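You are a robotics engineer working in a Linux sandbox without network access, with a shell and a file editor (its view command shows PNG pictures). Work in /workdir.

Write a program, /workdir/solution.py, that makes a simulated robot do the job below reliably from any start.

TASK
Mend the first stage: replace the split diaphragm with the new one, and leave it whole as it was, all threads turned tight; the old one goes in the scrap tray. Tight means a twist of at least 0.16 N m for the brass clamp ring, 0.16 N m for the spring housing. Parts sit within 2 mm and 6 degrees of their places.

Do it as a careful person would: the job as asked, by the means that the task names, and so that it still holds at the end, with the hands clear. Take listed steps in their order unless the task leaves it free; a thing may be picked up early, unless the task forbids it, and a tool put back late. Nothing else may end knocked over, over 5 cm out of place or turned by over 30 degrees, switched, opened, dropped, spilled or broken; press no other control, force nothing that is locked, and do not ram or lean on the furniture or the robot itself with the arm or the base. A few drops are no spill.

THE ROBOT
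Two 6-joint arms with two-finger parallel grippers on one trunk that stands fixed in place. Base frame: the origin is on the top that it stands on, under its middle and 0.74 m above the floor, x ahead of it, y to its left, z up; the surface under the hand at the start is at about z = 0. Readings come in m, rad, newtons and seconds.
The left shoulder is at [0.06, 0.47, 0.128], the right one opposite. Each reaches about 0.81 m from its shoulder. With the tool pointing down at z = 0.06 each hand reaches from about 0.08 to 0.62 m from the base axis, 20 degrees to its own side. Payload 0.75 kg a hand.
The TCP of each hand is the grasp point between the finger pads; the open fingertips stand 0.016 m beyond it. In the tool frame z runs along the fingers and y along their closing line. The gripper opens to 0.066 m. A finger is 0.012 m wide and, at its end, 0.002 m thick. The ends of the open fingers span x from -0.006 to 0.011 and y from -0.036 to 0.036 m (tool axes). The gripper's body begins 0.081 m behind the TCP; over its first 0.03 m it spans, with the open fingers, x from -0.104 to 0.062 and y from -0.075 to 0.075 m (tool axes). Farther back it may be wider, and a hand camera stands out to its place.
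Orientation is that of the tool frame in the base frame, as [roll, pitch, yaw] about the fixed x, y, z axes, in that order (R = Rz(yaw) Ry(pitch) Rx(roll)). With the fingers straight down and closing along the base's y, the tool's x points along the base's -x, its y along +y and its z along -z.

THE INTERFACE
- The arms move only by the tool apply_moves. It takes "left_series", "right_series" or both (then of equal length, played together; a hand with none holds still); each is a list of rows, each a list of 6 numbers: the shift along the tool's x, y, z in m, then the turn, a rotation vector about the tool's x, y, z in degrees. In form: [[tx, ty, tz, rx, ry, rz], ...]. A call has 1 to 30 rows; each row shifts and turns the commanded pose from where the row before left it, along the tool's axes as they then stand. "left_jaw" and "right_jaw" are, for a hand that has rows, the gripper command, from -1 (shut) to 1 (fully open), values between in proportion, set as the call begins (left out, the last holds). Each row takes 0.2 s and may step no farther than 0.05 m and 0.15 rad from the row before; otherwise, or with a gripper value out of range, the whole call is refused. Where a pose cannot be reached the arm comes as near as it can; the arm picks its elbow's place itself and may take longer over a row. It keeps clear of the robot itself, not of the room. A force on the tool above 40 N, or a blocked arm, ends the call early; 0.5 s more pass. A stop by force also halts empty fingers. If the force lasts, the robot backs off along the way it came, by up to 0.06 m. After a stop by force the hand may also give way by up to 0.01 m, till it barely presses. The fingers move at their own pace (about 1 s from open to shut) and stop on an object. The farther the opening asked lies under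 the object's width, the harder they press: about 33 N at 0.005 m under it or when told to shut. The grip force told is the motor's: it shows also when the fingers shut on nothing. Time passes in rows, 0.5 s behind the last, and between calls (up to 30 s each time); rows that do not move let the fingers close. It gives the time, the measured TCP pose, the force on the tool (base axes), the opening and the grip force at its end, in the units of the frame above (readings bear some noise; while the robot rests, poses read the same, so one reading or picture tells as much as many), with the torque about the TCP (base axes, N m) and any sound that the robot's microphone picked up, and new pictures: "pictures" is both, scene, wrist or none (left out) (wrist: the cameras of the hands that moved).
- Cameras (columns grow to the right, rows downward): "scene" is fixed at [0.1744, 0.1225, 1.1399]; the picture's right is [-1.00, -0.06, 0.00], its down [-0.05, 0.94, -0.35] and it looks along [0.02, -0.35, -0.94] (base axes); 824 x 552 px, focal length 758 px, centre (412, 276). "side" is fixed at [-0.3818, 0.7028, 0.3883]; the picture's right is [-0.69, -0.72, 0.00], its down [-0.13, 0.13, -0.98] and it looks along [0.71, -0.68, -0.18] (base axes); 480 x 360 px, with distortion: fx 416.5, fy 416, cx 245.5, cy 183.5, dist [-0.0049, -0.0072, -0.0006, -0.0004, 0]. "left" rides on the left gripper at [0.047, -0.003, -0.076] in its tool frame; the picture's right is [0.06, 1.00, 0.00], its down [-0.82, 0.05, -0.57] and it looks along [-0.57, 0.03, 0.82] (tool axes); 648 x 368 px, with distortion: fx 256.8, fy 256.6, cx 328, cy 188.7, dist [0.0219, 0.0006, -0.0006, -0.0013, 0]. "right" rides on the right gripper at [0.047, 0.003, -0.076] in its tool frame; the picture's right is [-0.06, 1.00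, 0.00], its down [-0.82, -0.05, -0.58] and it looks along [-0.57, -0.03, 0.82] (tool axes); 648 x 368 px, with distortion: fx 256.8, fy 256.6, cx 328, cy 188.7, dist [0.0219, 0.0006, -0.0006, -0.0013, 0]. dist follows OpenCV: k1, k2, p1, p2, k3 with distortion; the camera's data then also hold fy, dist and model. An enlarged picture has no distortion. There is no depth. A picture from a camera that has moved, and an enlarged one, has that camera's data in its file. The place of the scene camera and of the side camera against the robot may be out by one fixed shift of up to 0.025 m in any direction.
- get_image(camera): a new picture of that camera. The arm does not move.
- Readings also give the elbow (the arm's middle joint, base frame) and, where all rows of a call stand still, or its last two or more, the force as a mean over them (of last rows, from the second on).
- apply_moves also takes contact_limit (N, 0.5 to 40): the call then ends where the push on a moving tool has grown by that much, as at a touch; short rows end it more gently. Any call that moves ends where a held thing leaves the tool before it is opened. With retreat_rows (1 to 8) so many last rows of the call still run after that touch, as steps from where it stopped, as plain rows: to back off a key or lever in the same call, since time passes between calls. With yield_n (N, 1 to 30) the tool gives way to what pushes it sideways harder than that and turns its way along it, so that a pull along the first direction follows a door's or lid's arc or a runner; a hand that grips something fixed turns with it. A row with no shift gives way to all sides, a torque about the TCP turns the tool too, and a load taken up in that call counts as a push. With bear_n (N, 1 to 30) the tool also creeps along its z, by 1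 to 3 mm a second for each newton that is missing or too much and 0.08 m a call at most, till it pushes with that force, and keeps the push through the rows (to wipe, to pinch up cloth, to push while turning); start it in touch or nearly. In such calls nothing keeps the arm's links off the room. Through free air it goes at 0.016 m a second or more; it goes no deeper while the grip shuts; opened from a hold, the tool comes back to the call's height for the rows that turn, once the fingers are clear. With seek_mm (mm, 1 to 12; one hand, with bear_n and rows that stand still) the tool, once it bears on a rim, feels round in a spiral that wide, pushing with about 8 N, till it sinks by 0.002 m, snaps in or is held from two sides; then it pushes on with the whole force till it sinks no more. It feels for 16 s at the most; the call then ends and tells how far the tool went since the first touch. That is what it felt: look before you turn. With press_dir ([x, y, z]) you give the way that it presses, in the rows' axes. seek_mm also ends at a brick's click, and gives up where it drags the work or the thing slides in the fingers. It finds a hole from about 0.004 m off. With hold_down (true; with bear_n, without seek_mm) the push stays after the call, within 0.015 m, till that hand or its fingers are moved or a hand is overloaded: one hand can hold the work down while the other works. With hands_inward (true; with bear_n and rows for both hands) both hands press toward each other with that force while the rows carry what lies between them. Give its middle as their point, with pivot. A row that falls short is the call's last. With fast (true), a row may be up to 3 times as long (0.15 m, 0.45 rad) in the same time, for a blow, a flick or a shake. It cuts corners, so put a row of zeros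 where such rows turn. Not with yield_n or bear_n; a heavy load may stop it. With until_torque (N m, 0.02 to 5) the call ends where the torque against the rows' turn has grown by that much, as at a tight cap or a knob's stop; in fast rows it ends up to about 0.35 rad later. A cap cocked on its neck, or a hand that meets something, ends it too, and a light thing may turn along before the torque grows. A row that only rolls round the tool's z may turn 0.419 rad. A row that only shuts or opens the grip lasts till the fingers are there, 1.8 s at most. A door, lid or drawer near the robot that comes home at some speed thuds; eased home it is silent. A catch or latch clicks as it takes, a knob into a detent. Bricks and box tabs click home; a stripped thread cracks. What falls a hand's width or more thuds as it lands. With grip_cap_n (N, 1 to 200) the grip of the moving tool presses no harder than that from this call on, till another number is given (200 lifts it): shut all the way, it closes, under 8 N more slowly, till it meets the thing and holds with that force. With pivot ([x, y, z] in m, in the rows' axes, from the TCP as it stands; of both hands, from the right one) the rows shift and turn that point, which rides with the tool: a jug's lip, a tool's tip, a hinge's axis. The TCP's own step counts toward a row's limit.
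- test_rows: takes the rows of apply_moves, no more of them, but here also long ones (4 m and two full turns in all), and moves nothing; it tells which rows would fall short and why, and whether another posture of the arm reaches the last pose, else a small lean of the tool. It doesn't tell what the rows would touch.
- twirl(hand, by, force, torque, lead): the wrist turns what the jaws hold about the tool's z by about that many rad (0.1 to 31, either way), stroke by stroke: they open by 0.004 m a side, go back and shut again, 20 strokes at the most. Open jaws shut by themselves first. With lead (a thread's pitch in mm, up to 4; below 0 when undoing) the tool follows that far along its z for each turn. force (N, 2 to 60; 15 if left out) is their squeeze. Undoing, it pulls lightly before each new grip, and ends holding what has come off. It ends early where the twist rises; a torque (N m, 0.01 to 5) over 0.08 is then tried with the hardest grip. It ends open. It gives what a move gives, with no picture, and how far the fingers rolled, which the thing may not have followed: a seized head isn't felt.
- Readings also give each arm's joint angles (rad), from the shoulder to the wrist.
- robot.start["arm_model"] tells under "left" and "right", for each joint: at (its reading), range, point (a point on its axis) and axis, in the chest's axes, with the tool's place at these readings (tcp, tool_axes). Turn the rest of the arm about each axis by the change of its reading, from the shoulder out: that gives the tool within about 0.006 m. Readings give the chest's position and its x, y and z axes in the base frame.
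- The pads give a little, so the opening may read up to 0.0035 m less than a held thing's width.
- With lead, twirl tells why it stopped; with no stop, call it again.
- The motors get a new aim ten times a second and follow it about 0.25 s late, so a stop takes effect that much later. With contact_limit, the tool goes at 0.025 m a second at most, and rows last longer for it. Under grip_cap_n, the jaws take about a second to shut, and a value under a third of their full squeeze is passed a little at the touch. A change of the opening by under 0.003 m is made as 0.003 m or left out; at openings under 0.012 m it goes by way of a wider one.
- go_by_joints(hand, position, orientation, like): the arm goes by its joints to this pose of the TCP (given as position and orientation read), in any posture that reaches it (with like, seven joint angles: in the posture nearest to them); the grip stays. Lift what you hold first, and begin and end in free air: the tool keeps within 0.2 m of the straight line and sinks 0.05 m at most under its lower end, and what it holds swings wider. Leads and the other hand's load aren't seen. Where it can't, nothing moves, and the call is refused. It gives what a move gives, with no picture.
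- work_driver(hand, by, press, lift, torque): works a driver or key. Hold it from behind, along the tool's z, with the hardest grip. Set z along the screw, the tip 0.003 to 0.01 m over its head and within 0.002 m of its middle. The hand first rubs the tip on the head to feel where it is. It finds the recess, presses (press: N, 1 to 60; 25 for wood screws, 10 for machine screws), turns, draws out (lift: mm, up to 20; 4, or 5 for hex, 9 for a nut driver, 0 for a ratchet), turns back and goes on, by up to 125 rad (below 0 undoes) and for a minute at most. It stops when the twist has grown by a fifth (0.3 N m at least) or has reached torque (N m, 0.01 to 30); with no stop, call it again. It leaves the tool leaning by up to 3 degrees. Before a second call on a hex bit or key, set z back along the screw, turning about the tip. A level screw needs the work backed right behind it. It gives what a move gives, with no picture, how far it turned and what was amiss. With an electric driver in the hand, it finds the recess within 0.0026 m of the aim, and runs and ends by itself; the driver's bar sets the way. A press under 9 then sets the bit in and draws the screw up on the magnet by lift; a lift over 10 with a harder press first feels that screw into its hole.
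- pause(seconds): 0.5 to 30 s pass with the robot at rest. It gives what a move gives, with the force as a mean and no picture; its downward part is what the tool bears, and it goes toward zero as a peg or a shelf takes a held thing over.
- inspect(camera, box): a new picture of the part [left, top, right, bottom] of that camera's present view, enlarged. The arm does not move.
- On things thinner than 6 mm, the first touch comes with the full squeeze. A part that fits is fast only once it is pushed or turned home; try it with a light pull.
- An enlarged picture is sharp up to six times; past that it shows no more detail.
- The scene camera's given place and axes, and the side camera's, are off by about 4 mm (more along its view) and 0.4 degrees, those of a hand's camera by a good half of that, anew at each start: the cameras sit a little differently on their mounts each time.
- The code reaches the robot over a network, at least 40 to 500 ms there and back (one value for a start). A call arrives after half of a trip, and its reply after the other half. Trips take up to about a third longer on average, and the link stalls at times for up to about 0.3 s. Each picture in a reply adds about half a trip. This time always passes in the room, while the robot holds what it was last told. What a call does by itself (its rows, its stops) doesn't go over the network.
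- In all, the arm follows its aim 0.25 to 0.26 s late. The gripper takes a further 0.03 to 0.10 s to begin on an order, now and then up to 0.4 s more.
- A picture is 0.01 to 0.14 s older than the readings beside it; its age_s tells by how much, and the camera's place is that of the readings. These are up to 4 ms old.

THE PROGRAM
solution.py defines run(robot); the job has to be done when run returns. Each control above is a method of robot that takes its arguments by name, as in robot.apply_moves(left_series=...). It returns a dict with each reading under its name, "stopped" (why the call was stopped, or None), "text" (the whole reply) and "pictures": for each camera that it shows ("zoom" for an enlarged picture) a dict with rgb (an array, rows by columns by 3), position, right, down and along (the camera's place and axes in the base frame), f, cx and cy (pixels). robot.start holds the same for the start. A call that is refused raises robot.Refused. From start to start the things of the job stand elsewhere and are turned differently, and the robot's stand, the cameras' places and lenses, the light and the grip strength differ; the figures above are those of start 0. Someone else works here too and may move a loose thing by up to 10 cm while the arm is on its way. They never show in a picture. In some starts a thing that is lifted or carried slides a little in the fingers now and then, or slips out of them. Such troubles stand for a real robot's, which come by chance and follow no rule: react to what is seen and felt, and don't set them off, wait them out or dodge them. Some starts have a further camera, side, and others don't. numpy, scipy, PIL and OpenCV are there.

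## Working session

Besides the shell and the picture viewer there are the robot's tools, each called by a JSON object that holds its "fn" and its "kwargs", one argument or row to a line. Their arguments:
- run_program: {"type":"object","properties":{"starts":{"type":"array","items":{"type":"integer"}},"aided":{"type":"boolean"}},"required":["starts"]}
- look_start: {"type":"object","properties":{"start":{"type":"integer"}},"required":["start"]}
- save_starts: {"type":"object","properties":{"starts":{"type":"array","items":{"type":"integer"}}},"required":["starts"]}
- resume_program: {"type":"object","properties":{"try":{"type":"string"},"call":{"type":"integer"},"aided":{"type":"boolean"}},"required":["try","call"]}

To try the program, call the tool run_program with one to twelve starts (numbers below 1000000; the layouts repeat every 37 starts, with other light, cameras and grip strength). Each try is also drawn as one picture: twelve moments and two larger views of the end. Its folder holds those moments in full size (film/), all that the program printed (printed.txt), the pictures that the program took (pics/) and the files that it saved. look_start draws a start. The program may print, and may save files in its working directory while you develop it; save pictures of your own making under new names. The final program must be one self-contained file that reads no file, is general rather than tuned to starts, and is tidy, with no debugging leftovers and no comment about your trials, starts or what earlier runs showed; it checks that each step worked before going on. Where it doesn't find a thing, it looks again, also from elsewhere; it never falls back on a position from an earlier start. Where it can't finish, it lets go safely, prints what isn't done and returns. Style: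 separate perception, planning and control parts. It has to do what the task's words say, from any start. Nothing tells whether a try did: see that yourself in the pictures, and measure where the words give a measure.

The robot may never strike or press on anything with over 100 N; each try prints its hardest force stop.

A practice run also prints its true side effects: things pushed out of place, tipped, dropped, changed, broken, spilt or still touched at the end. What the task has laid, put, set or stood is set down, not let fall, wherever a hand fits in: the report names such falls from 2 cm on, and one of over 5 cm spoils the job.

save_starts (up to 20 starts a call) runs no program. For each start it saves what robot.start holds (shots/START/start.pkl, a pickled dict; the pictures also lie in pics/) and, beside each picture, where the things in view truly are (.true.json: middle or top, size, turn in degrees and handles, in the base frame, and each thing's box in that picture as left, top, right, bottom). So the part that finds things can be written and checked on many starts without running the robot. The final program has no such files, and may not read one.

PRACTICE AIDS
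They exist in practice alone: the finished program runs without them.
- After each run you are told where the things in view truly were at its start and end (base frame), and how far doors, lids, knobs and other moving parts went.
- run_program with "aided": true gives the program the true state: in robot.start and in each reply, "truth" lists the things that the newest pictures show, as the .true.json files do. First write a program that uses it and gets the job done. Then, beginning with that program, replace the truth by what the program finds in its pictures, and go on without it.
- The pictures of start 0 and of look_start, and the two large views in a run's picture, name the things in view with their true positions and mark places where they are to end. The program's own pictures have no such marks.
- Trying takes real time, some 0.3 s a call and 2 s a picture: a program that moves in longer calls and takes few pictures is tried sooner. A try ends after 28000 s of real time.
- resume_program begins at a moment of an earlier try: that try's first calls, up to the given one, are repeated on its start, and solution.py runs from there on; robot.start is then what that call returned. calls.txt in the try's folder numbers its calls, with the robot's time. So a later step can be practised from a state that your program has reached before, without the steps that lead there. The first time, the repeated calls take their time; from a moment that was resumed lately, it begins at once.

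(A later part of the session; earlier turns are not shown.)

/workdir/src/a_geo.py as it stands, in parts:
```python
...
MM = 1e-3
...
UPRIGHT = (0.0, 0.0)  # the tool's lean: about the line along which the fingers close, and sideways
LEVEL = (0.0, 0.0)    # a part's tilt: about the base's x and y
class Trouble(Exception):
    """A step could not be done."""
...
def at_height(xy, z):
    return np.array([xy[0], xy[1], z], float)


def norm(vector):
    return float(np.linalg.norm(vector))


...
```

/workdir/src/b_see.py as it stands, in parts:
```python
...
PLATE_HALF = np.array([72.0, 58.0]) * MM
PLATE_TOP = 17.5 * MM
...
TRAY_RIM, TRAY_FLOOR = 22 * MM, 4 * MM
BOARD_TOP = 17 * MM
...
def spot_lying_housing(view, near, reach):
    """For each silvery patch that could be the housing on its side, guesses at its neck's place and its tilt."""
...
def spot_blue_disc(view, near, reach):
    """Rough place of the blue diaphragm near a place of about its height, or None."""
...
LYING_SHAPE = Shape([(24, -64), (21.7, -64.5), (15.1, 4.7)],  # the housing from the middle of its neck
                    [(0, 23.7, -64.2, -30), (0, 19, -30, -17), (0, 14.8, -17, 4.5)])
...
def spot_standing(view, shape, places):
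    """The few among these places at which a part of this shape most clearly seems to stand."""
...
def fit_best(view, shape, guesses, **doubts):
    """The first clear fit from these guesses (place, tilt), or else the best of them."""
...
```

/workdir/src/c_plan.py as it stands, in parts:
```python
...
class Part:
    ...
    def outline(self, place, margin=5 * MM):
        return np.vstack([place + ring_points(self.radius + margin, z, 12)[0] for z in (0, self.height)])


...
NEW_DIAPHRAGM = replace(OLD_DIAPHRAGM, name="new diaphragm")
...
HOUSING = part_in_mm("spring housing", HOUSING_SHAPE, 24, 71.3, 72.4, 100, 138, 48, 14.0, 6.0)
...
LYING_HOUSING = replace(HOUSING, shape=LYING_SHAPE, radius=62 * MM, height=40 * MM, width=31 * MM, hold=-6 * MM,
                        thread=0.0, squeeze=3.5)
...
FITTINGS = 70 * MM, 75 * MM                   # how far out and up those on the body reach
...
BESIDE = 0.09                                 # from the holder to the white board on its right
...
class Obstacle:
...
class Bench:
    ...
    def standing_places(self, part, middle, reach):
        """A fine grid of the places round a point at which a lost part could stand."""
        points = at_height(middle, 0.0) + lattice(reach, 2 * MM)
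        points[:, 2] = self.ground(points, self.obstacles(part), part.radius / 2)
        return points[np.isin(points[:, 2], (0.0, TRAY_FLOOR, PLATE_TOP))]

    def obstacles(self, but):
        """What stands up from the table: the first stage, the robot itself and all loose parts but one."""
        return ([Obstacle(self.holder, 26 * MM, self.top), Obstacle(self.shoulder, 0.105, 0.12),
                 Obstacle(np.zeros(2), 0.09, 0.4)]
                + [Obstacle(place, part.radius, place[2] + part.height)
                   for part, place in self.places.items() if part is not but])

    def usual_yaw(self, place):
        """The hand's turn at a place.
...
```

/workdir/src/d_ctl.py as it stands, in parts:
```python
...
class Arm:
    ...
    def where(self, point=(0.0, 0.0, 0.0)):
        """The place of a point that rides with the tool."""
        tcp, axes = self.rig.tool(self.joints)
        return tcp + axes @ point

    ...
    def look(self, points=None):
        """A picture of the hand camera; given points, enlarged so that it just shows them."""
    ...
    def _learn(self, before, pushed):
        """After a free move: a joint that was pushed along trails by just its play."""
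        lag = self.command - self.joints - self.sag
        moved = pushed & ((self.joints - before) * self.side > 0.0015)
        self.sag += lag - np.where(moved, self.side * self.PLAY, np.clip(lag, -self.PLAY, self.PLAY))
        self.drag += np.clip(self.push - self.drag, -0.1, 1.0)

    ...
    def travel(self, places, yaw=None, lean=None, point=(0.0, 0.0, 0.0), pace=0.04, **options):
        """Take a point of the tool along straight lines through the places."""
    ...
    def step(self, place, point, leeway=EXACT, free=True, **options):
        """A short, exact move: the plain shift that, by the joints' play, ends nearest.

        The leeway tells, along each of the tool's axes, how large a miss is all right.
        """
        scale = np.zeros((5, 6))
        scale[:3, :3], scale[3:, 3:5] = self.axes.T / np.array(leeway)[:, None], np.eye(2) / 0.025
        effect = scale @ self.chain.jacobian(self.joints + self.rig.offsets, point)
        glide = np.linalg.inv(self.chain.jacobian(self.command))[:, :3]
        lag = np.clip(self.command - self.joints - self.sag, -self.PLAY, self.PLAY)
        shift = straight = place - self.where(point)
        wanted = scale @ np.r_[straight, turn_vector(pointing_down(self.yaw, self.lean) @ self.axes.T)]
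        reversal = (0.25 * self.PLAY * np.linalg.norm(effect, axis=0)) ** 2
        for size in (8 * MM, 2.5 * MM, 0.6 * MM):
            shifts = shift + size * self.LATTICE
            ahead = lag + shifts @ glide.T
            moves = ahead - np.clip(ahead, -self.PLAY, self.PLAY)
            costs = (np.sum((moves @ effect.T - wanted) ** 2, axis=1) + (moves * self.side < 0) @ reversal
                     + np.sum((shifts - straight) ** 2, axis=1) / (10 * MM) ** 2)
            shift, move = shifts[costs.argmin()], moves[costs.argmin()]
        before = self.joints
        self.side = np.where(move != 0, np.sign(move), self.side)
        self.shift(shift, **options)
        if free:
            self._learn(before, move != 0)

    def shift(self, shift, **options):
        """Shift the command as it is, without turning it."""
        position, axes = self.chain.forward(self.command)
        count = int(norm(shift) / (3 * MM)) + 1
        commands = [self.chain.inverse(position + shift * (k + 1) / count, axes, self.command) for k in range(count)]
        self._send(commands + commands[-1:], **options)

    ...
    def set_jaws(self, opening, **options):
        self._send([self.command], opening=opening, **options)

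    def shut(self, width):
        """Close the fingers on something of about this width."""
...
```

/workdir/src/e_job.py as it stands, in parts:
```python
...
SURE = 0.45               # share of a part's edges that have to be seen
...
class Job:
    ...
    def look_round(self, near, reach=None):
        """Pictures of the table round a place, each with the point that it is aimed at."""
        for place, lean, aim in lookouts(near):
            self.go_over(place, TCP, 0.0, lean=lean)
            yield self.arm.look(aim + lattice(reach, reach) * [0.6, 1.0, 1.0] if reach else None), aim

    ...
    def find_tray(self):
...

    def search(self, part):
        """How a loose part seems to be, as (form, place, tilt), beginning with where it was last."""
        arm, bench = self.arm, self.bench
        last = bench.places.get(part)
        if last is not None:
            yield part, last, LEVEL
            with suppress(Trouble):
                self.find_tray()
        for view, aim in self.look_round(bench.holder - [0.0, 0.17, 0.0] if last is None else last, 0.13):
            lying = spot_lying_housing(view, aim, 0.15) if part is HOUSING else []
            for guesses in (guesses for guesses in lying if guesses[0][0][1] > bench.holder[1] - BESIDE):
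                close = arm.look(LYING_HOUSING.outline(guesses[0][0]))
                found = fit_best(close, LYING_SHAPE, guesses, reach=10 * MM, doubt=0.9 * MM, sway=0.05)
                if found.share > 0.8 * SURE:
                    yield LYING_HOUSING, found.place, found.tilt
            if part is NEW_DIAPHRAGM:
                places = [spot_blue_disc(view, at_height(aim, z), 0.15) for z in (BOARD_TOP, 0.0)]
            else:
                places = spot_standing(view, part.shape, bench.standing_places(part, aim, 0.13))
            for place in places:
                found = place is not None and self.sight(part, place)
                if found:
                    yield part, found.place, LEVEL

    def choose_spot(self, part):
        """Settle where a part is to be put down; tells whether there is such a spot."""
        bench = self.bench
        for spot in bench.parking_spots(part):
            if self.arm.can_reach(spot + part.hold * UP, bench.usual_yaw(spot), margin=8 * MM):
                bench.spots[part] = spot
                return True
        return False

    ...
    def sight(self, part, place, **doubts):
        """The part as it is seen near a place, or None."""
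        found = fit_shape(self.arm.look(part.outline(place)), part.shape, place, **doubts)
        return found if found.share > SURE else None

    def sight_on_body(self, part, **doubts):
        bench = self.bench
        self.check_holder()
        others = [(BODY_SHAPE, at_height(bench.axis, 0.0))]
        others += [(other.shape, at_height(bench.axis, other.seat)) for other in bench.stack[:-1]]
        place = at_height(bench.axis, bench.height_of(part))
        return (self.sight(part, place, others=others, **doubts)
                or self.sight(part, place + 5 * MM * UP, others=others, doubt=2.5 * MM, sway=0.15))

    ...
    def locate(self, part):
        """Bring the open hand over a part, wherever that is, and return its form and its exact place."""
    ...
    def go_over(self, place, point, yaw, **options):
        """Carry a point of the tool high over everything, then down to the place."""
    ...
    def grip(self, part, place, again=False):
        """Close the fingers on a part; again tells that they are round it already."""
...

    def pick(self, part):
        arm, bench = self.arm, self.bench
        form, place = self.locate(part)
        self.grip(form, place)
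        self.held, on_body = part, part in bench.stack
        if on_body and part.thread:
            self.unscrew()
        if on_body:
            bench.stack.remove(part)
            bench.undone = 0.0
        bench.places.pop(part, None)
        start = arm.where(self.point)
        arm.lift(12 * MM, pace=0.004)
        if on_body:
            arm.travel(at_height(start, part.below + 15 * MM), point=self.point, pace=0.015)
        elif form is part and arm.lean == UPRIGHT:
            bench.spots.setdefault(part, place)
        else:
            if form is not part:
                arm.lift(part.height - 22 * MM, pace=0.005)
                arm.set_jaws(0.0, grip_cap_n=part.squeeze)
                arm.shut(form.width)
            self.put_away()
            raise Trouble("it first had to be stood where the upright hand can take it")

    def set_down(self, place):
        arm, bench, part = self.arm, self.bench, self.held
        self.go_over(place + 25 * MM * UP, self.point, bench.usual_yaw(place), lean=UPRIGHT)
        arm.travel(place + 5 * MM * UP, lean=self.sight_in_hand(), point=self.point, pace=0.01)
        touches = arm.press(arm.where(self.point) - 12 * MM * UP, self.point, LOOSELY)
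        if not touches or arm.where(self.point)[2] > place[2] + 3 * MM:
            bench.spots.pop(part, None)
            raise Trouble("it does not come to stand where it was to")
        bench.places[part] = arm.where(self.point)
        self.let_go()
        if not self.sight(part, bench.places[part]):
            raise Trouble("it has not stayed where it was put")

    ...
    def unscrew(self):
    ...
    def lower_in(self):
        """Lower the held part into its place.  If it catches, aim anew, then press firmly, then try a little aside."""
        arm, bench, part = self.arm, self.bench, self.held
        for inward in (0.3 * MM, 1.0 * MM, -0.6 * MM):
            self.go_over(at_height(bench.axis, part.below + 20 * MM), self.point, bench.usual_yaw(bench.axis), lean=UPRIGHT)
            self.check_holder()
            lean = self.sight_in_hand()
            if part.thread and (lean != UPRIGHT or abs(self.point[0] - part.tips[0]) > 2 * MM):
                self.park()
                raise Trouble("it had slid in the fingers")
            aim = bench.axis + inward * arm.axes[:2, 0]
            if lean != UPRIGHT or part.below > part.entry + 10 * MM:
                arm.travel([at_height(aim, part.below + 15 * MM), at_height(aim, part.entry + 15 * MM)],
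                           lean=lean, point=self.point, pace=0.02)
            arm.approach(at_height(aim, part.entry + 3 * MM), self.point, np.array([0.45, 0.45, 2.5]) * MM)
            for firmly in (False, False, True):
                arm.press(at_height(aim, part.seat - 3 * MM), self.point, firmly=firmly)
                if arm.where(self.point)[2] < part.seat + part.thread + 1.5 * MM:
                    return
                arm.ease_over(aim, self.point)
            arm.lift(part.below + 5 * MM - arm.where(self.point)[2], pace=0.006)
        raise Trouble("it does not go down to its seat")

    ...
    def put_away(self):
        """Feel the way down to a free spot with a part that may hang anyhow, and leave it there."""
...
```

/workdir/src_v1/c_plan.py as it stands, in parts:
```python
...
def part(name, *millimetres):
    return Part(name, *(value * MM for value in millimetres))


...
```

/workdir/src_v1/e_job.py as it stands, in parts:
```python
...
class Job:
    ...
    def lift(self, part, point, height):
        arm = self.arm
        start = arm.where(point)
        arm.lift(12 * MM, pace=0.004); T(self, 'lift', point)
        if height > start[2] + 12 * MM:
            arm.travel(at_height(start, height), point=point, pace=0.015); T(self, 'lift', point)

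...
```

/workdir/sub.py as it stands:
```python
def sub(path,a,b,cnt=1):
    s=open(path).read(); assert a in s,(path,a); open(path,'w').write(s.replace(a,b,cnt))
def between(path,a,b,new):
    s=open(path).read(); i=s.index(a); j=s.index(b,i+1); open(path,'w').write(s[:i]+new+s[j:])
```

```bash
cd /workdir && python3 - <<'E'
from sub import *
sub('src/d_ctl.py',"""        self.shift(shift, **options)
        if free:
            self._learn(before, move != 0)
""","""        self.shift(shift, **options)
        if free and self.push > self.drag + 15:
            raise Trouble("something is in the hand's way")
        if free:
            self._learn(before, move != 0)
""")
between('src/e_job.py',"    def search(self, part):","    def choose_spot",'''    def search(self, part):
        """How a loose part seems to be, as (form, place, tilt), beginning with where it was last."""
        bench = self.bench
        last = bench.places.get(part)
        if last is not None:
            yield part, last, LEVEL
            with suppress(Trouble):
                self.find_tray()
        for view, aim in self.look_round(bench.holder - [0.0, 0.17, 0.0] if last is None else last, 0.13):
            if part is NEW_DIAPHRAGM:
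                places = [spot_blue_disc(view, at_height(aim, z), 0.15) for z in (BOARD_TOP, 0.0)]
            else:
                places = spot_standing(view, part.shape, bench.standing_places(part, aim, 0.13))
            lying = self.sight_lying_housing(view, aim) if part is HOUSING else []
            standing = [self.sight(part, place) for place in places if place is not None]
            yield from ((LYING_HOUSING, found.place, found.tilt) for found in lying)
            yield from ((part, found.place, LEVEL) for found in standing if found)

''')
sub('src/e_job.py',"    def sight_on_body(self, part, **doubts):",'''    def sight_lying_housing(self, view, aim):
        """Look closely at each patch in a view that could be the housing on its side."""
        fits = [fit_best(self.arm.look(LYING_HOUSING.outline(guesses[0][0])), LYING_SHAPE, guesses,
                         reach=10 * MM, doubt=0.9 * MM, sway=0.05)
                for guesses in spot_lying_housing(view, aim, 0.15)
                if guesses[0][0][1] > self.bench.holder[1] - BESIDE]
        return [found for found in fits if found.share > 0.8 * SURE]

    def sight_on_body(self, part, **doubts):''')
E
sed -n '/def search/,/def choose_spot/p' src/e_job.py; grep -n "blue" runs/030_start3*/out.txt | head; grep -n "fit.*new dia" runs/030_start3*/out.txt | head -4 | cut -c1-200; ls runs | tail -30 | tr '\n' ' '
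```

```text
    def search(self, part):
        """How a loose part seems to be, as (form, place, tilt), beginning with where it was last."""
        bench = self.bench
        last = bench.places.get(part)
        if last is not None:
            yield part, last, LEVEL
            with suppress(Trouble):
                self.find_tray()
        for view, aim in self.look_round(bench.holder - [0.0, 0.17, 0.0] if last is None else last, 0.13):
            if part is NEW_DIAPHRAGM:
                places = [spot_blue_disc(view, at_height(aim, z), 0.15) for z in (BOARD_TOP, 0.0)]
            else:
                places = spot_standing(view, part.shape, bench.standing_places(part, aim, 0.13))
            lying = self.sight_lying_housing(view, aim) if part is HOUSING else []
            standing = [self.sight(part, place) for place in places if place is not None]
            yield from ((LYING_HOUSING, found.place, found.tilt) for found in lying)
            yield from ((part, found.place, LEVEL) for found in standing if found)

    def choose_spot(self, part):
234:  #227 blue [ 0.284 -0.487  0.017]
235:  #227 blue [ 0.286 -0.487  0.   ]
236:  #228 fit pick.locate.search new diaphrag d=[-0.7  0.  -0.2] at [ 283.7 -487.2   16.8] tilt=[0.  0.4] share=0.76 | new [281, -492, 17] y-112 t0 ; first [272, -318, 0] y-115 t0
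238:  #231 fit pick.locate.sight new diaphrag d=[ 0.1 -0.3  0. ] at [ 283.9 -487.5   16.8] tilt=[-0.1  0.1] share=0.85 | new [281, -492, 17] y-112 t0 ; first [272, -318, 0] y-115 t0
248:  #241 fit lower_in.sight_in_hand.fit_best new diaphrag d=[ 0.  -0.1 -1. ] at [ 275.7 -314.3  111.1] tilt=[ 0.5 -0.2] share=0.77 | new [275, -319, 111] y13 t0 ; first [272, -318, 0] y-115 t0
264:  #257 fit seated.sight_on_body.sight new diaphrag d=[ 0.7 -0.1 -0.1] at [ 274.1 -313.3   84.9] tilt=[ 0.1 -0.3] share=0.84 | new [273, -318, 85] y13 t0 ; first [272, -318, 0] y-115 t0
032_start4 032_start5 032_start6 032_start7 033_start0 033_start1 033_start2 033_start3 033_start4 033_start5 033_start6 033_start7 034_start0 034_start1 034_start2 034_start3 034_start4 034_start5 034_start6 034_start7 035_start0 035_start1 035_start2 035_start3 035_start4 035_start5 035_start6 035_start7 035_start8 035_start9 
```

```bash
cd /workdir && cat src/[a-e]_*.py > /tmp/final.py && awk 'length>120 {print FILENAME": "FNR": "length": "$0}' src/[a-e]_*.py; python3 -m pyflakes /tmp/final.py 2>&1 | head; python3 - <<'E'
import re,ast
s=open('/tmp/final.py').read()
t=ast.parse(s)
names=set()
for n in ast.walk(t):
    if isinstance(n,(ast.FunctionDef,ast.ClassDef)): names.add(n.name)
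    if isinstance(n,ast.Name) and isinstance(n.ctx,ast.Store): names.add(n.id)
    if isinstance(n,ast.Attribute) and isinstance(n.ctx,ast.Store): names.add(n.attr)
    if isinstance(n,ast.arg): names.add(n.arg)
    if isinstance(n,ast.alias): names.add(n.asname or n.name)
print([n for n in sorted(names) if len(re.findall(r'\b'+n+r'\b',s))<2])
E
```

```text
src/c_plan.py: 199: 121:         obstacles = (self.obstacles(part) + [Obstacle(spot, other.radius, other.height) for other, spot in taken.items()]
src/e_job.py: 348: 124:             self.go_over(at_height(bench.axis, part.below + 20 * MM), self.point, bench.usual_yaw(bench.axis), lean=UPRIGHT)
python3.13: No module named pyflakes
['run']
```

```bash
cd /workdir && python3 - <<'E'
from sub import *
sub('src/c_plan.py',"""        obstacles = (self.obstacles(part) + [Obstacle(spot, other.radius, other.height) for other, spot in taken.items()]
                     + [Obstacle(self.holder, *FITTINGS), Obstacle(self.holder, norm(PLATE_HALF), PLATE_TOP),
                        Obstacle(self.tray, 66 * MM, TRAY_RIM)])
""","""        obstacles = [Obstacle(spot, other.radius, other.height) for other, spot in taken.items()]
        obstacles += [Obstacle(self.holder, *FITTINGS), Obstacle(self.holder, norm(PLATE_HALF), PLATE_TOP),
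                      Obstacle(self.tray, 66 * MM, TRAY_RIM)] + self.obstacles(part)
""")
sub('src/e_job.py',"""        for inward in (0.3 * MM, 1.0 * MM, -0.6 * MM):
            self.go_over(at_height(bench.axis, part.below + 20 * MM), self.point, bench.usual_yaw(bench.axis), lean=UPRIGHT)
""","""        yaw = bench.usual_yaw(bench.axis)
        for inward in (0.3 * MM, 1.0 * MM, -0.6 * MM):
            self.go_over(at_height(bench.axis, part.below + 20 * MM), self.point, yaw, lean=UPRIGHT)
""")
between('src/e_job.py',"    def pick(self, part):","    def set_down",'''    def pick(self, part):
        """Take a part from the body or the table.  One that can only be had at a slant is first stood elsewhere."""
        arm, bench = self.arm, self.bench
        form, place = self.locate(part)
        self.grip(form, place)
        self.held, on_body = part, part in bench.stack
        if on_body and part.thread:
            self.unscrew()
        if on_body:
            bench.stack.remove(part)
            bench.undone = 0.0
        bench.places.pop(part, None)
        start = arm.where(self.point)
        arm.lift(12 * MM, pace=0.004)
        if on_body:
            arm.travel(at_height(start, part.below + 15 * MM), point=self.point, pace=0.015)
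        elif form is part and arm.lean == UPRIGHT:
            bench.spots.setdefault(part, place)
        else:
            if form is not part:
                self.swing_upright(form)
            self.put_away()
            raise Trouble("it first had to be stood where the upright hand can take it")

    def swing_upright(self, form):
        """Raise a lying part by its neck until it hangs, then hold it fast."""
        self.arm.lift(self.held.height - 22 * MM, pace=0.005)
        self.arm.set_jaws(0.0, grip_cap_n=self.held.squeeze)
        self.arm.shut(form.width)

''')
E
./mk.sh e20.py && python3 t23.py 2>&1 | tail -5
```

```text
118 0.8434367179870605
[[ 0.    -0.004]
 [ 0.     0.   ]
 [ 0.034  0.008]] 153
```

{"fn": "run_program", "kwargs": {
  "starts": [37,49,86,87,88,89,90,91,92,93,74,75],
  "aided": true
}}

```text
start 37: the program ran to its end; ended at 829 s after 497 calls; force stops 0; side effects: none; picture: runs/036_start37/film.png
truly, at the start (base frame, m): first stage body middle [0.273, -0.318, 0.045], turned -115.0 degrees; new diaphragm middle [0.281, -0.492, 0.023], turned -112.0 degrees; spring housing middle [0.273, -0.318, 0.108], turned -115.0 degrees; reducer scrap top [0.303, -0.118, 0.004], turned -102.0 degrees; first stage leaflet middle [0.485, -0.27, 0.133], turned -87.0 degrees; new part board middle [0.278, -0.49, 0.009], turned -112.0 degrees; orange towel middle [0.248, 0.31, 0.019], its own corners [[0.218, 0.262, 0.003], [0.162, 0.346, 0.003], [0.197, 0.359, 0.04], [0.371, 0.225, 0.003]], 36% lying open; scrap tray middle [0.303, -0.118, 0.011], turned -102.0 degrees
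truly, at the end (base frame, m): first stage body middle [0.271, -0.317, 0.045], turned -114.0 degrees; new diaphragm middle [0.272, -0.317, 0.091], turned 14.0 degrees; spring housing middle [0.271, -0.317, 0.108], turned 127.0 degrees; split diaphragm middle [0.296, -0.117, 0.01], turned -64.0 degrees; reducer scrap top [0.304, -0.117, 0.004], turned -102.0 degrees; first stage leaflet middle [0.485, -0.27, 0.133], turned -87.0 degrees; new part board middle [0.277, -0.49, 0.009], turned -112.0 degrees; orange towel middle [0.248, 0.31, 0.019], its own corners [[0.218, 0.262, 0.003], [0.162, 0.346, 0.003], [0.197, 0.359, 0.04], [0.371, 0.225, 0.003]], 36% lying open; scrap tray middle [0.304, -0.117, 0.011], turned -102.0 degrees

start 49: the program ran to its end; ended at 678 s after 491 calls; force stops 0; side effects: none; picture: runs/036_start49/film.png
truly, at the start (base frame, m): first stage body middle [0.271, -0.309, 0.045], turned -69.0 degrees; new diaphragm middle [0.304, -0.534, 0.023], turned -108.0 degrees; spring housing middle [0.271, -0.309, 0.108], turned -69.0 degrees; reducer scrap top [0.306, -0.128, 0.004], turned -91.0 degrees; first stage leaflet middle [0.48, -0.307, 0.133], turned -89.0 degrees; orange towel middle [0.248, 0.31, 0.019], its own corners [[0.218, 0.262, 0.003], [0.162, 0.346, 0.003], [0.197, 0.359, 0.04], [0.371, 0.225, 0.003]], 36% lying open; scrap tray middle [0.306, -0.128, 0.011], turned -91.0 degrees; new part board middle [0.3, -0.533, 0.009], turned -108.0 degrees
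truly, at the end (base frame, m): first stage body middle [0.269, -0.309, 0.045], turned -68.0 degrees; new diaphragm middle [0.269, -0.308, 0.091], turned 20.0 degrees; spring housing middle [0.269, -0.309, 0.108], turned 169.0 degrees; split diaphragm middle [0.298, -0.129, 0.01], turned -17.0 degrees; reducer scrap top [0.307, -0.128, 0.004], turned -91.0 degrees; first stage leaflet middle [0.48, -0.307, 0.133], turned -89.0 degrees; scrap tray middle [0.307, -0.128, 0.011], turned -91.0 degrees; new part board middle [0.3, -0.533, 0.009], turned -108.0 degrees; orange towel middle [0.248, 0.31, 0.019], its own corners [[0.218, 0.262, 0.003], [0.162, 0.346, 0.003], [0.197, 0.359, 0.04], [0.371, 0.225, 0.003]], 36% lying open

start 86: the program ran to its end; ended at 724 s after 493 calls; force stops 0; side effects: none; picture: runs/036_start86/film.png
truly, at the start (base frame, m): first stage body middle [0.271, -0.309, 0.045], turned -69.0 degrees; new diaphragm middle [0.304, -0.534, 0.023], turned -108.0 degrees; spring housing middle [0.271, -0.309, 0.108], turned -69.0 degrees; reducer scrap top [0.306, -0.128, 0.004], turned -91.0 degrees; first stage leaflet middle [0.48, -0.307, 0.133], turned -89.0 degrees; new part board middle [0.3, -0.533, 0.009], turned -108.0 degrees; orange towel middle [0.248, 0.31, 0.019], its own corners [[0.218, 0.262, 0.003], [0.162, 0.346, 0.003], [0.197, 0.359, 0.04], [0.371, 0.225, 0.003]], 36% lying open; scrap tray middle [0.306, -0.128, 0.011], turned -91.0 degrees
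truly, at the end (base frame, m): first stage body middle [0.265, -0.308, 0.045], turned -65.0 degrees; spring housing middle [0.265, -0.308, 0.108], turned 170.0 degrees; split diaphragm middle [0.297, -0.13, 0.01], turned -13.0 degrees; reducer scrap top [0.307, -0.127, 0.004], turned -91.0 degrees; first stage leaflet middle [0.48, -0.307, 0.133], turned -89.0 degrees; scrap tray middle [0.307, -0.127, 0.011], turned -91.0 degrees; orange towel middle [0.248, 0.31, 0.019], its own corners [[0.218, 0.262, 0.003], [0.162, 0.346, 0.003], [0.197, 0.359, 0.04], [0.371, 0.225, 0.003]], 36% lying open; new part board middle [0.3, -0.532, 0.009], turned -108.0 degrees

start 87: the program ran to its end; ended at 716 s after 509 calls; force stops 0; side effects: none; picture: runs/036_start87/film.png
truly, at the start (base frame, m): first stage body middle [0.269, -0.35, 0.045], turned -92.0 degrees; new diaphragm middle [0.268, -0.508, 0.023], turned -81.0 degrees; spring housing middle [0.269, -0.35, 0.108], turned -92.0 degrees; reducer scrap top [0.307, -0.1, 0.004], turned -86.0 degrees; first stage leaflet middle [0.479, -0.38, 0.133], turned -93.0 degrees; new part board middle [0.264, -0.508, 0.009], turned -81.0 degrees; orange towel middle [0.248, 0.31, 0.019], its own corners [[0.218, 0.262, 0.003], [0.162, 0.346, 0.003], [0.197, 0.359, 0.04], [0.371, 0.225, 0.003]], 36% lying open; scrap tray middle [0.307, -0.1, 0.011], turned -86.0 degrees
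truly, at the end (base frame, m): first stage body middle [0.268, -0.349, 0.045], turned -92.0 degrees; new diaphragm middle [0.268, -0.35, 0.091], turned 34.0 degrees; spring housing middle [0.268, -0.349, 0.108], turned 142.0 degrees; split diaphragm middle [0.296, -0.1, 0.01], turned -29.0 degrees; reducer scrap top [0.307, -0.1, 0.004], turned -86.0 degrees; first stage leaflet middle [0.479, -0.38, 0.133], turned -93.0 degrees; new part board middle [0.263, -0.508, 0.009], turned -81.0 degrees; orange towel middle [0.248, 0.31, 0.019], its own corners [[0.218, 0.262, 0.003], [0.162, 0.346, 0.003], [0.197, 0.359, 0.04], [0.371, 0.225, 0.003]], 36% lying open; scrap tray middle [0.307, -0.1, 0.011], turned -86.0 degrees

start 88: the program ran to its end; ended at 688 s after 455 calls; force stops 0; side effects: none; picture: runs/036_start88/film.png
truly, at the start (base frame, m): first stage body middle [0.284, -0.302, 0.045], turned -73.0 degrees; new diaphragm middle [0.261, -0.534, 0.023], turned -73.0 degrees; spring housing middle [0.284, -0.302, 0.108], turned -73.0 degrees; reducer scrap top [0.32, -0.143, 0.004], turned -86.0 degrees; first stage leaflet middle [0.503, -0.332, 0.133], turned -90.0 degrees; orange towel middle [0.248, 0.31, 0.019], its own corners [[0.218, 0.262, 0.003], [0.162, 0.346, 0.003], [0.197, 0.359, 0.04], [0.371, 0.225, 0.003]], 36% lying open; new part board middle [0.257, -0.535, 0.009], turned -73.0 degrees; scrap tray middle [0.32, -0.143, 0.011], turned -86.0 degrees
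truly, at the end (base frame, m): first stage body middle [0.284, -0.302, 0.045], turned -73.0 degrees; new diaphragm middle [0.284, -0.302, 0.091], turned 55.0 degrees; spring housing middle [0.284, -0.302, 0.108], turned 168.0 degrees; split diaphragm middle [0.31, -0.143, 0.01], turned -21.0 degrees; reducer scrap top [0.32, -0.142, 0.004], turned -86.0 degrees; first stage leaflet middle [0.503, -0.332, 0.133], turned -90.0 degrees; scrap tray middle [0.32, -0.142, 0.011], turned -86.0 degrees; new part board middle [0.257, -0.535, 0.009], turned -73.0 degrees; orange towel middle [0.248, 0.31, 0.019], its own corners [[0.218, 0.262, 0.003], [0.162, 0.346, 0.003], [0.197, 0.359, 0.04], [0.371, 0.225, 0.003]], 36% lying open

start 89: the program ran to its end; ended at 749 s after 492 calls; force stops 0; side effects: none; picture: runs/036_start89/film.png
truly, at the start (base frame, m): first stage body middle [0.289, -0.328, 0.045], turned -80.0 degrees; new diaphragm middle [0.249, -0.497, 0.023], turned -67.0 degrees; spring housing middle [0.289, -0.328, 0.108], turned -80.0 degrees; reducer scrap top [0.35, -0.103, 0.004], turned -92.0 degrees; first stage leaflet middle [0.499, -0.407, 0.133], turned -83.0 degrees; new part board middle [0.245, -0.498, 0.009], turned -67.0 degrees; orange towel middle [0.247, 0.31, 0.019], its own corners [[0.218, 0.262, 0.003], [0.162, 0.346, 0.003], [0.197, 0.359, 0.04], [0.371, 0.226, 0.003]], 36% lying open; scrap tray middle [0.35, -0.103, 0.011], turned -92.0 degrees
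truly, at the end (base frame, m): first stage body middle [0.289, -0.328, 0.045], turned -80.0 degrees; new diaphragm middle [0.289, -0.329, 0.091], turned -29.0 degrees; spring housing middle [0.289, -0.328, 0.108], turned 163.0 degrees; split diaphragm middle [0.338, -0.104, 0.01], turned -23.0 degrees; reducer scrap top [0.351, -0.103, 0.004], turned -92.0 degrees; first stage leaflet middle [0.499, -0.407, 0.133], turned -83.0 degrees; new part board middle [0.245, -0.498, 0.009], turned -67.0 degrees; scrap tray middle [0.351, -0.103, 0.011], turned -92.0 degrees; orange towel middle [0.247, 0.31, 0.019], its own corners [[0.218, 0.262, 0.003], [0.162, 0.346, 0.003], [0.197, 0.359, 0.04], [0.371, 0.226, 0.003]], 36% lying open

start 90: the program ran to its end; ended at 771 s after 476 calls; force stops 0; side effects: none; picture: runs/036_start90/film.png
truly, at the start (base frame, m): first stage body middle [0.28, -0.314, 0.045], turned -106.0 degrees; new diaphragm middle [0.281, -0.512, 0.023], turned -100.0 degrees; spring housing middle [0.28, -0.314, 0.108], turned -106.0 degrees; reducer scrap top [0.301, -0.146, 0.004], turned -84.0 degrees; first stage leaflet middle [0.493, -0.325, 0.133], turned -97.0 degrees; new part board middle [0.277, -0.511, 0.009], turned -100.0 degrees; orange towel middle [0.247, 0.31, 0.019], its own corners [[0.218, 0.262, 0.003], [0.162, 0.346, 0.003], [0.197, 0.359, 0.04], [0.371, 0.226, 0.003]], 36% lying open; scrap tray middle [0.301, -0.146, 0.011], turned -84.0 degrees
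truly, at the end (base frame, m): first stage body middle [0.28, -0.314, 0.045], turned -106.0 degrees; new diaphragm middle [0.28, -0.313, 0.091], turned 23.0 degrees; spring housing middle [0.28, -0.314, 0.108], turned 132.0 degrees; split diaphragm middle [0.289, -0.145, 0.01], turned -50.0 degrees; reducer scrap top [0.301, -0.145, 0.004], turned -84.0 degrees; first stage leaflet middle [0.493, -0.325, 0.133], turned -97.0 degrees; scrap tray middle [0.301, -0.145, 0.011], turned -84.0 degrees; new part board middle [0.277, -0.511, 0.009], turned -100.0 degrees; orange towel middle [0.247, 0.31, 0.019], its own corners [[0.218, 0.262, 0.003], [0.162, 0.346, 0.003], [0.197, 0.359, 0.04], [0.371, 0.226, 0.003]], 36% lying open

start 91: the program ran to its end; ended at 708 s after 532 calls; force stops 0; side effects: none; picture: runs/036_start91/film.png
truly, at the start (base frame, m): first stage body middle [0.264, -0.313, 0.045], turned -109.0 degrees; new diaphragm middle [0.264, -0.519, 0.023], turned -115.0 degrees; spring housing middle [0.264, -0.313, 0.108], turned -109.0 degrees; reducer scrap top [0.308, -0.137, 0.004], turned -93.0 degrees; orange towel middle [0.248, 0.31, 0.019], its own corners [[0.218, 0.262, 0.003], [0.162, 0.346, 0.003], [0.197, 0.359, 0.04], [0.371, 0.225, 0.003]], 36% lying open; first stage leaflet middle [0.484, -0.399, 0.133], turned -87.0 degrees; new part board middle [0.26, -0.517, 0.009], turned -115.0 degrees; scrap tray middle [0.308, -0.137, 0.011], turned -93.0 degrees
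truly, at the end (base frame, m): first stage body middle [0.264, -0.313, 0.045], turned -109.0 degrees; new diaphragm middle [0.264, -0.313, 0.091], turned 12.0 degrees; spring housing middle [0.264, -0.313, 0.108], turned 124.0 degrees; split diaphragm middle [0.297, -0.137, 0.01], turned -51.0 degrees; reducer scrap top [0.308, -0.137, 0.004], turned -93.0 degrees; first stage leaflet middle [0.484, -0.399, 0.133], turned -87.0 degrees; scrap tray middle [0.308, -0.137, 0.011], turned -93.0 degrees; new part board middle [0.26, -0.517, 0.009], turned -115.0 degrees; orange towel middle [0.248, 0.31, 0.019], its own corners [[0.218, 0.262, 0.003], [0.162, 0.346, 0.003], [0.197, 0.359, 0.04], [0.371, 0.225, 0.003]], 36% lying open

start 92: the program ran to its end; ended at 716 s after 491 calls; force stops 0; side effects: none; picture: runs/036_start92/film.png
truly, at the start (base frame, m): first stage body middle [0.284, -0.325, 0.045], turned -92.0 degrees; new diaphragm middle [0.289, -0.505, 0.023], turned -66.0 degrees; spring housing middle [0.284, -0.325, 0.108], turned -92.0 degrees; reducer scrap top [0.313, -0.112, 0.004], turned -77.0 degrees; first stage leaflet middle [0.502, -0.307, 0.133], turned -85.0 degrees; new part board middle [0.285, -0.507, 0.009], turned -66.0 degrees; orange towel middle [0.247, 0.31, 0.019], its own corners [[0.218, 0.262, 0.003], [0.162, 0.346, 0.003], [0.197, 0.359, 0.04], [0.371, 0.226, 0.003]], 36% lying open
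truly, at the end (base frame, m): first stage body middle [0.283, -0.325, 0.045], turned -91.0 degrees; new diaphragm middle [0.283, -0.324, 0.091], turned 56.0 degrees; spring housing middle [0.283, -0.325, 0.108], turned 145.0 degrees; split diaphragm middle [0.303, -0.111, 0.01], turned -33.0 degrees; reducer scrap top [0.314, -0.111, 0.004], turned -77.0 degrees; first stage leaflet middle [0.502, -0.307, 0.133], turned -85.0 degrees; new part board middle [0.285, -0.507, 0.009], turned -66.0 degrees; scrap tray middle [0.314, -0.111, 0.011], turned -77.0 degrees; orange towel middle [0.247, 0.31, 0.019], its own corners [[0.218, 0.262, 0.003], [0.162, 0.346, 0.003], [0.197, 0.359, 0.04], [0.371, 0.226, 0.003]], 36% lying open

start 93: the program ran to its end; ended at 646 s after 470 calls; force stops 0; side effects: none; picture: runs/036_start93/film.png
truly, at the start (base frame, m): first stage body middle [0.28, -0.325, 0.045], turned -81.0 degrees; new diaphragm middle [0.284, -0.515, 0.023], turned -93.0 degrees; spring housing middle [0.28, -0.325, 0.108], turned -81.0 degrees; reducer scrap top [0.311, -0.146, 0.004], turned -85.0 degrees; first stage leaflet middle [0.485, -0.339, 0.133], turned -89.0 degrees; orange towel middle [0.247, 0.31, 0.019], its own corners [[0.218, 0.262, 0.003], [0.162, 0.346, 0.003], [0.197, 0.359, 0.04], [0.371, 0.226, 0.003]], 36% lying open; new part board middle [0.28, -0.515, 0.009], turned -93.0 degrees; scrap tray middle [0.311, -0.146, 0.011], turned -85.0 degrees
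truly, at the end (base frame, m): first stage body middle [0.28, -0.325, 0.045], turned -81.0 degrees; new diaphragm middle [0.28, -0.325, 0.091], turned 32.0 degrees; spring housing middle [0.28, -0.325, 0.108], turned 164.0 degrees; split diaphragm middle [0.298, -0.145, 0.01], turned -28.0 degrees; reducer scrap top [0.311, -0.146, 0.004], turned -85.0 degrees; first stage leaflet middle [0.485, -0.339, 0.133], turned -89.0 degrees; scrap tray middle [0.311, -0.146, 0.011], turned -85.0 degrees; new part board middle [0.28, -0.515, 0.009], turned -93.0 degrees; orange towel middle [0.247, 0.31, 0.019], its own corners [[0.218, 0.262, 0.003], [0.162, 0.346, 0.003], [0.197, 0.359, 0.04], [0.371, 0.226, 0.003]], 36% lying open

start 74: the program ran to its end; ended at 653 s after 478 calls; force stops 0; side effects: none; picture: runs/036_start74/film.png
truly, at the start (base frame, m): first stage body middle [0.273, -0.318, 0.045], turned -115.0 degrees; new diaphragm middle [0.281, -0.492, 0.023], turned -112.0 degrees; spring housing middle [0.273, -0.318, 0.108], turned -115.0 degrees; reducer scrap top [0.303, -0.118, 0.004], turned -102.0 degrees; first stage leaflet middle [0.485, -0.27, 0.133], turned -87.0 degrees; orange towel middle [0.248, 0.31, 0.019], its own corners [[0.218, 0.262, 0.003], [0.162, 0.346, 0.003], [0.197, 0.359, 0.04], [0.371, 0.225, 0.003]], 36% lying open; new part board middle [0.278, -0.49, 0.009], turned -112.0 degrees; scrap tray middle [0.303, -0.118, 0.011], turned -102.0 degrees
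truly, at the end (base frame, m): first stage body middle [0.27, -0.318, 0.045], turned -113.0 degrees; new diaphragm middle [0.269, -0.318, 0.091], turned 14.0 degrees; spring housing middle [0.27, -0.318, 0.108], turned 124.0 degrees; split diaphragm middle [0.295, -0.118, 0.01], turned -59.0 degrees; reducer scrap top [0.304, -0.118, 0.004], turned -102.0 degrees; first stage leaflet middle [0.485, -0.27, 0.133], turned -87.0 degrees; new part board middle [0.277, -0.49, 0.009], turned -112.0 degrees; scrap tray middle [0.304, -0.118, 0.011], turned -102.0 degrees; orange towel middle [0.248, 0.31, 0.019], its own corners [[0.218, 0.262, 0.003], [0.162, 0.346, 0.003], [0.197, 0.359, 0.04], [0.371, 0.225, 0.003]], 36% lying open

start 75: the program ran to its end; ended at 690 s after 487 calls; force stops 0; side effects: none; picture: runs/036_start75/film.png
truly, at the start (base frame, m): first stage body middle [0.291, -0.348, 0.045], turned -81.0 degrees; new diaphragm middle [0.314, -0.532, 0.023], turned -89.0 degrees; spring housing middle [0.291, -0.348, 0.108], turned -81.0 degrees; reducer scrap top [0.319, -0.114, 0.004], turned -79.0 degrees; orange towel middle [0.247, 0.31, 0.019], its own corners [[0.218, 0.262, 0.003], [0.162, 0.346, 0.003], [0.197, 0.359, 0.04], [0.371, 0.226, 0.003]], 36% lying open; new part board middle [0.31, -0.532, 0.009], turned -89.0 degrees; first stage leaflet middle [0.508, -0.288, 0.133], turned -93.0 degrees; scrap tray middle [0.319, -0.114, 0.011], turned -79.0 degrees
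truly, at the end (base frame, m): first stage body middle [0.29, -0.348, 0.045], turned -81.0 degrees; new diaphragm middle [0.29, -0.348, 0.091], turned 26.0 degrees; spring housing middle [0.29, -0.348, 0.108], turned 156.0 degrees; split diaphragm middle [0.308, -0.114, 0.01], turned -17.0 degrees; reducer scrap top [0.319, -0.114, 0.004], turned -79.0 degrees; first stage leaflet middle [0.508, -0.288, 0.133], turned -93.0 degrees; new part board middle [0.309, -0.532, 0.009], turned -89.0 degrees; scrap tray middle [0.319, -0.114, 0.011], turned -79.0 degrees; orange towel middle [0.247, 0.31, 0.019], its own corners [[0.218, 0.262, 0.003], [0.162, 0.346, 0.003], [0.197, 0.359, 0.04], [0.371, 0.226, 0.003]], 36% lying open
```

```bash
cd /workdir && for d in runs/036_start*; do echo "--- $d"; grep -h "Trying to\|GAVE UP\|ALL DONE\|Traceback\|!!" $d/out.txt | cut -c1-170; done; python3 fin.py 036; cat fin.py | head -30; cp -r src src_v5
```

```text
--- runs/036_start37
Trying to fit the clamp ring: it had slid in the fingers.
ALL DONE
--- runs/036_start49
ALL DONE
--- runs/036_start74
ALL DONE
--- runs/036_start75
ALL DONE
--- runs/036_start86
!! #142 MOVED first stage body [0.268, -0.308, 0.045] -67.0 -> [0.265, -0.308, 0.045] -65.0
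ALL DONE
--- runs/036_start87
ALL DONE
--- runs/036_start88
ALL DONE
--- runs/036_start89
ALL DONE
--- runs/036_start90
ALL DONE
--- runs/036_start91
Trying to fit the thrust ring: it first had to be stood where the upright hand can take it.
ALL DONE
--- runs/036_start92
ALL DONE
--- runs/036_start93
ALL DONE
036_start37 498 diap#497(1,0,85,t0) hous#497(0,0,72,t0) thru#455(1,0,88,t0) clam#455(0,0,82,t0) spri#455(1,0,94,t0) spri#455(1,-1,102,t0) spri#426(1,-1,124,t0)
036_start49 492 diap#491(0,1,85,t0) hous#491(0,0,72,t0) thru#422(0,1,88,t0) clam#441(0,0,82,t0) spri#441(0,0,94,t0) spri#413(0,0,102,t0) spri#413(0,1,124,t0)
036_start74 479 diap#478(-1,0,85,t0) hous#478(0,0,72,t0) thru#431(0,0,88,t0) clam#431(0,0,82,t0) spri#431(0,1,94,t0) spri#431(0,1,102,t0) spri#431(0,1,124,t0)
036_start75 488 diap#487(0,0,85,t0) hous#487(0,0,72,t0) thru#406(0,-1,88,t0) clam#440(0,0,82,t0) spri#487(0,-1,94,t0) spri#406(0,0,102,t0) spri#406(0,0,124,t0)
036_start86 494 diap#493(0,0,85,t0) hous#493(0,0,72,t0) thru#425(0,0,88,t0) clam#448(0,0,82,t0) spri#448(1,0,94,t0) spri#415(1,0,102,t0) spri#415(1,0,124,t0)
036_start87 510 diap#509(0,-1,85,t0) hous#509(0,0,72,t0) thru#435(0,-1,88,t0) clam#456(0,0,82,t0) spri#456(0,-1,94,t0) spri#509(1,-1,102,t0) spri#509(1,-1,124,t0)
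036_start88 456 diap#455(0,0,85,t0) hous#455(0,0,72,t0) thru#385(0,0,88,t0) clam#414(0,0,82,t0) spri#414(0,0,94,t0) spri#385(1,0,102,t0) spri#385(1,1,124,t0)
036_start89 493 diap#492(0,-1,85,t0) hous#492(0,0,72,t0) thru#420(1,-1,88,t0) clam#442(0,0,82,t0) spri#492(0,-1,94,t0) spri#410(0,-1,102,t0) spri#410(0,-1,124,t0)
036_start90 477 diap#476(0,1,85,t0) hous#476(0,0,72,t0) thru#432(0,1,88,t0) clam#432(0,0,82,t0) spri#432(0,1,94,t0) spri#432(0,1,102,t0) spri#401(0,1,124,t0)
036_start91 533 diap#532(0,0,85,t0) hous#532(0,0,72,t0) thru#485(0,0,88,t0) clam#485(0,0,82,t0) spri#464(0,-1,94,t0) spri#455(0,-1,102,t0) spri#455(0,-1,124,t0)
036_start92 492 diap#491(0,1,85,t0) hous#491(0,0,72,t0) thru#491(0,0,88,t0) clam#448(0,0,82,t0) spri#448(1,0,94,t0) spri#448(1,0,102,t0) spri#415(1,0,124,t0)
036_start93 471 diap#470(0,0,85,t0) hous#470(0,0,72,t0) thru#423(0,0,88,t0) clam#423(0,0,82,t0) spri#423(0,0,94,t0) spri#423(1,0,102,t0) spri#391(1,0,124,t0)
from off import *
# last known offsets of the parts from the body (truth, mm) and by the fits
N=['new diaphragm','white thrust ring','brass clamp ring','black spring pad','main spring','red spring guide','spring housing']
for d in sorted(sum([glob.glob(f'runs/{a}*') for a in sys.argv[1:]],[])):
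    L=pickle.load(open(d+'/log.pkl','rb')); last={}; body=None
    for i,(n,k,r) in enumerate(L):
        tr={t['name']:t for t in r.get('truth',[]) or []}
        body=tr.get('first stage body',body)
        for m in N:
            if m in tr and body: last[m]=(i,np.round((np.array(tr[m]['centre'][:2])-body['centre'][:2])*1e3).astype(int),round(tr[m]['foot_top_z'][0]*1e3),tr[m]['tilt'])
    if len(L)>330: print(d[5:],len(L),' '.join(f"{m.split()[1][:4]}#{v[0]}({v[1][0]},{v[1][1]},{v[2]},t{v[3]})" for m,v in last.items()))
```

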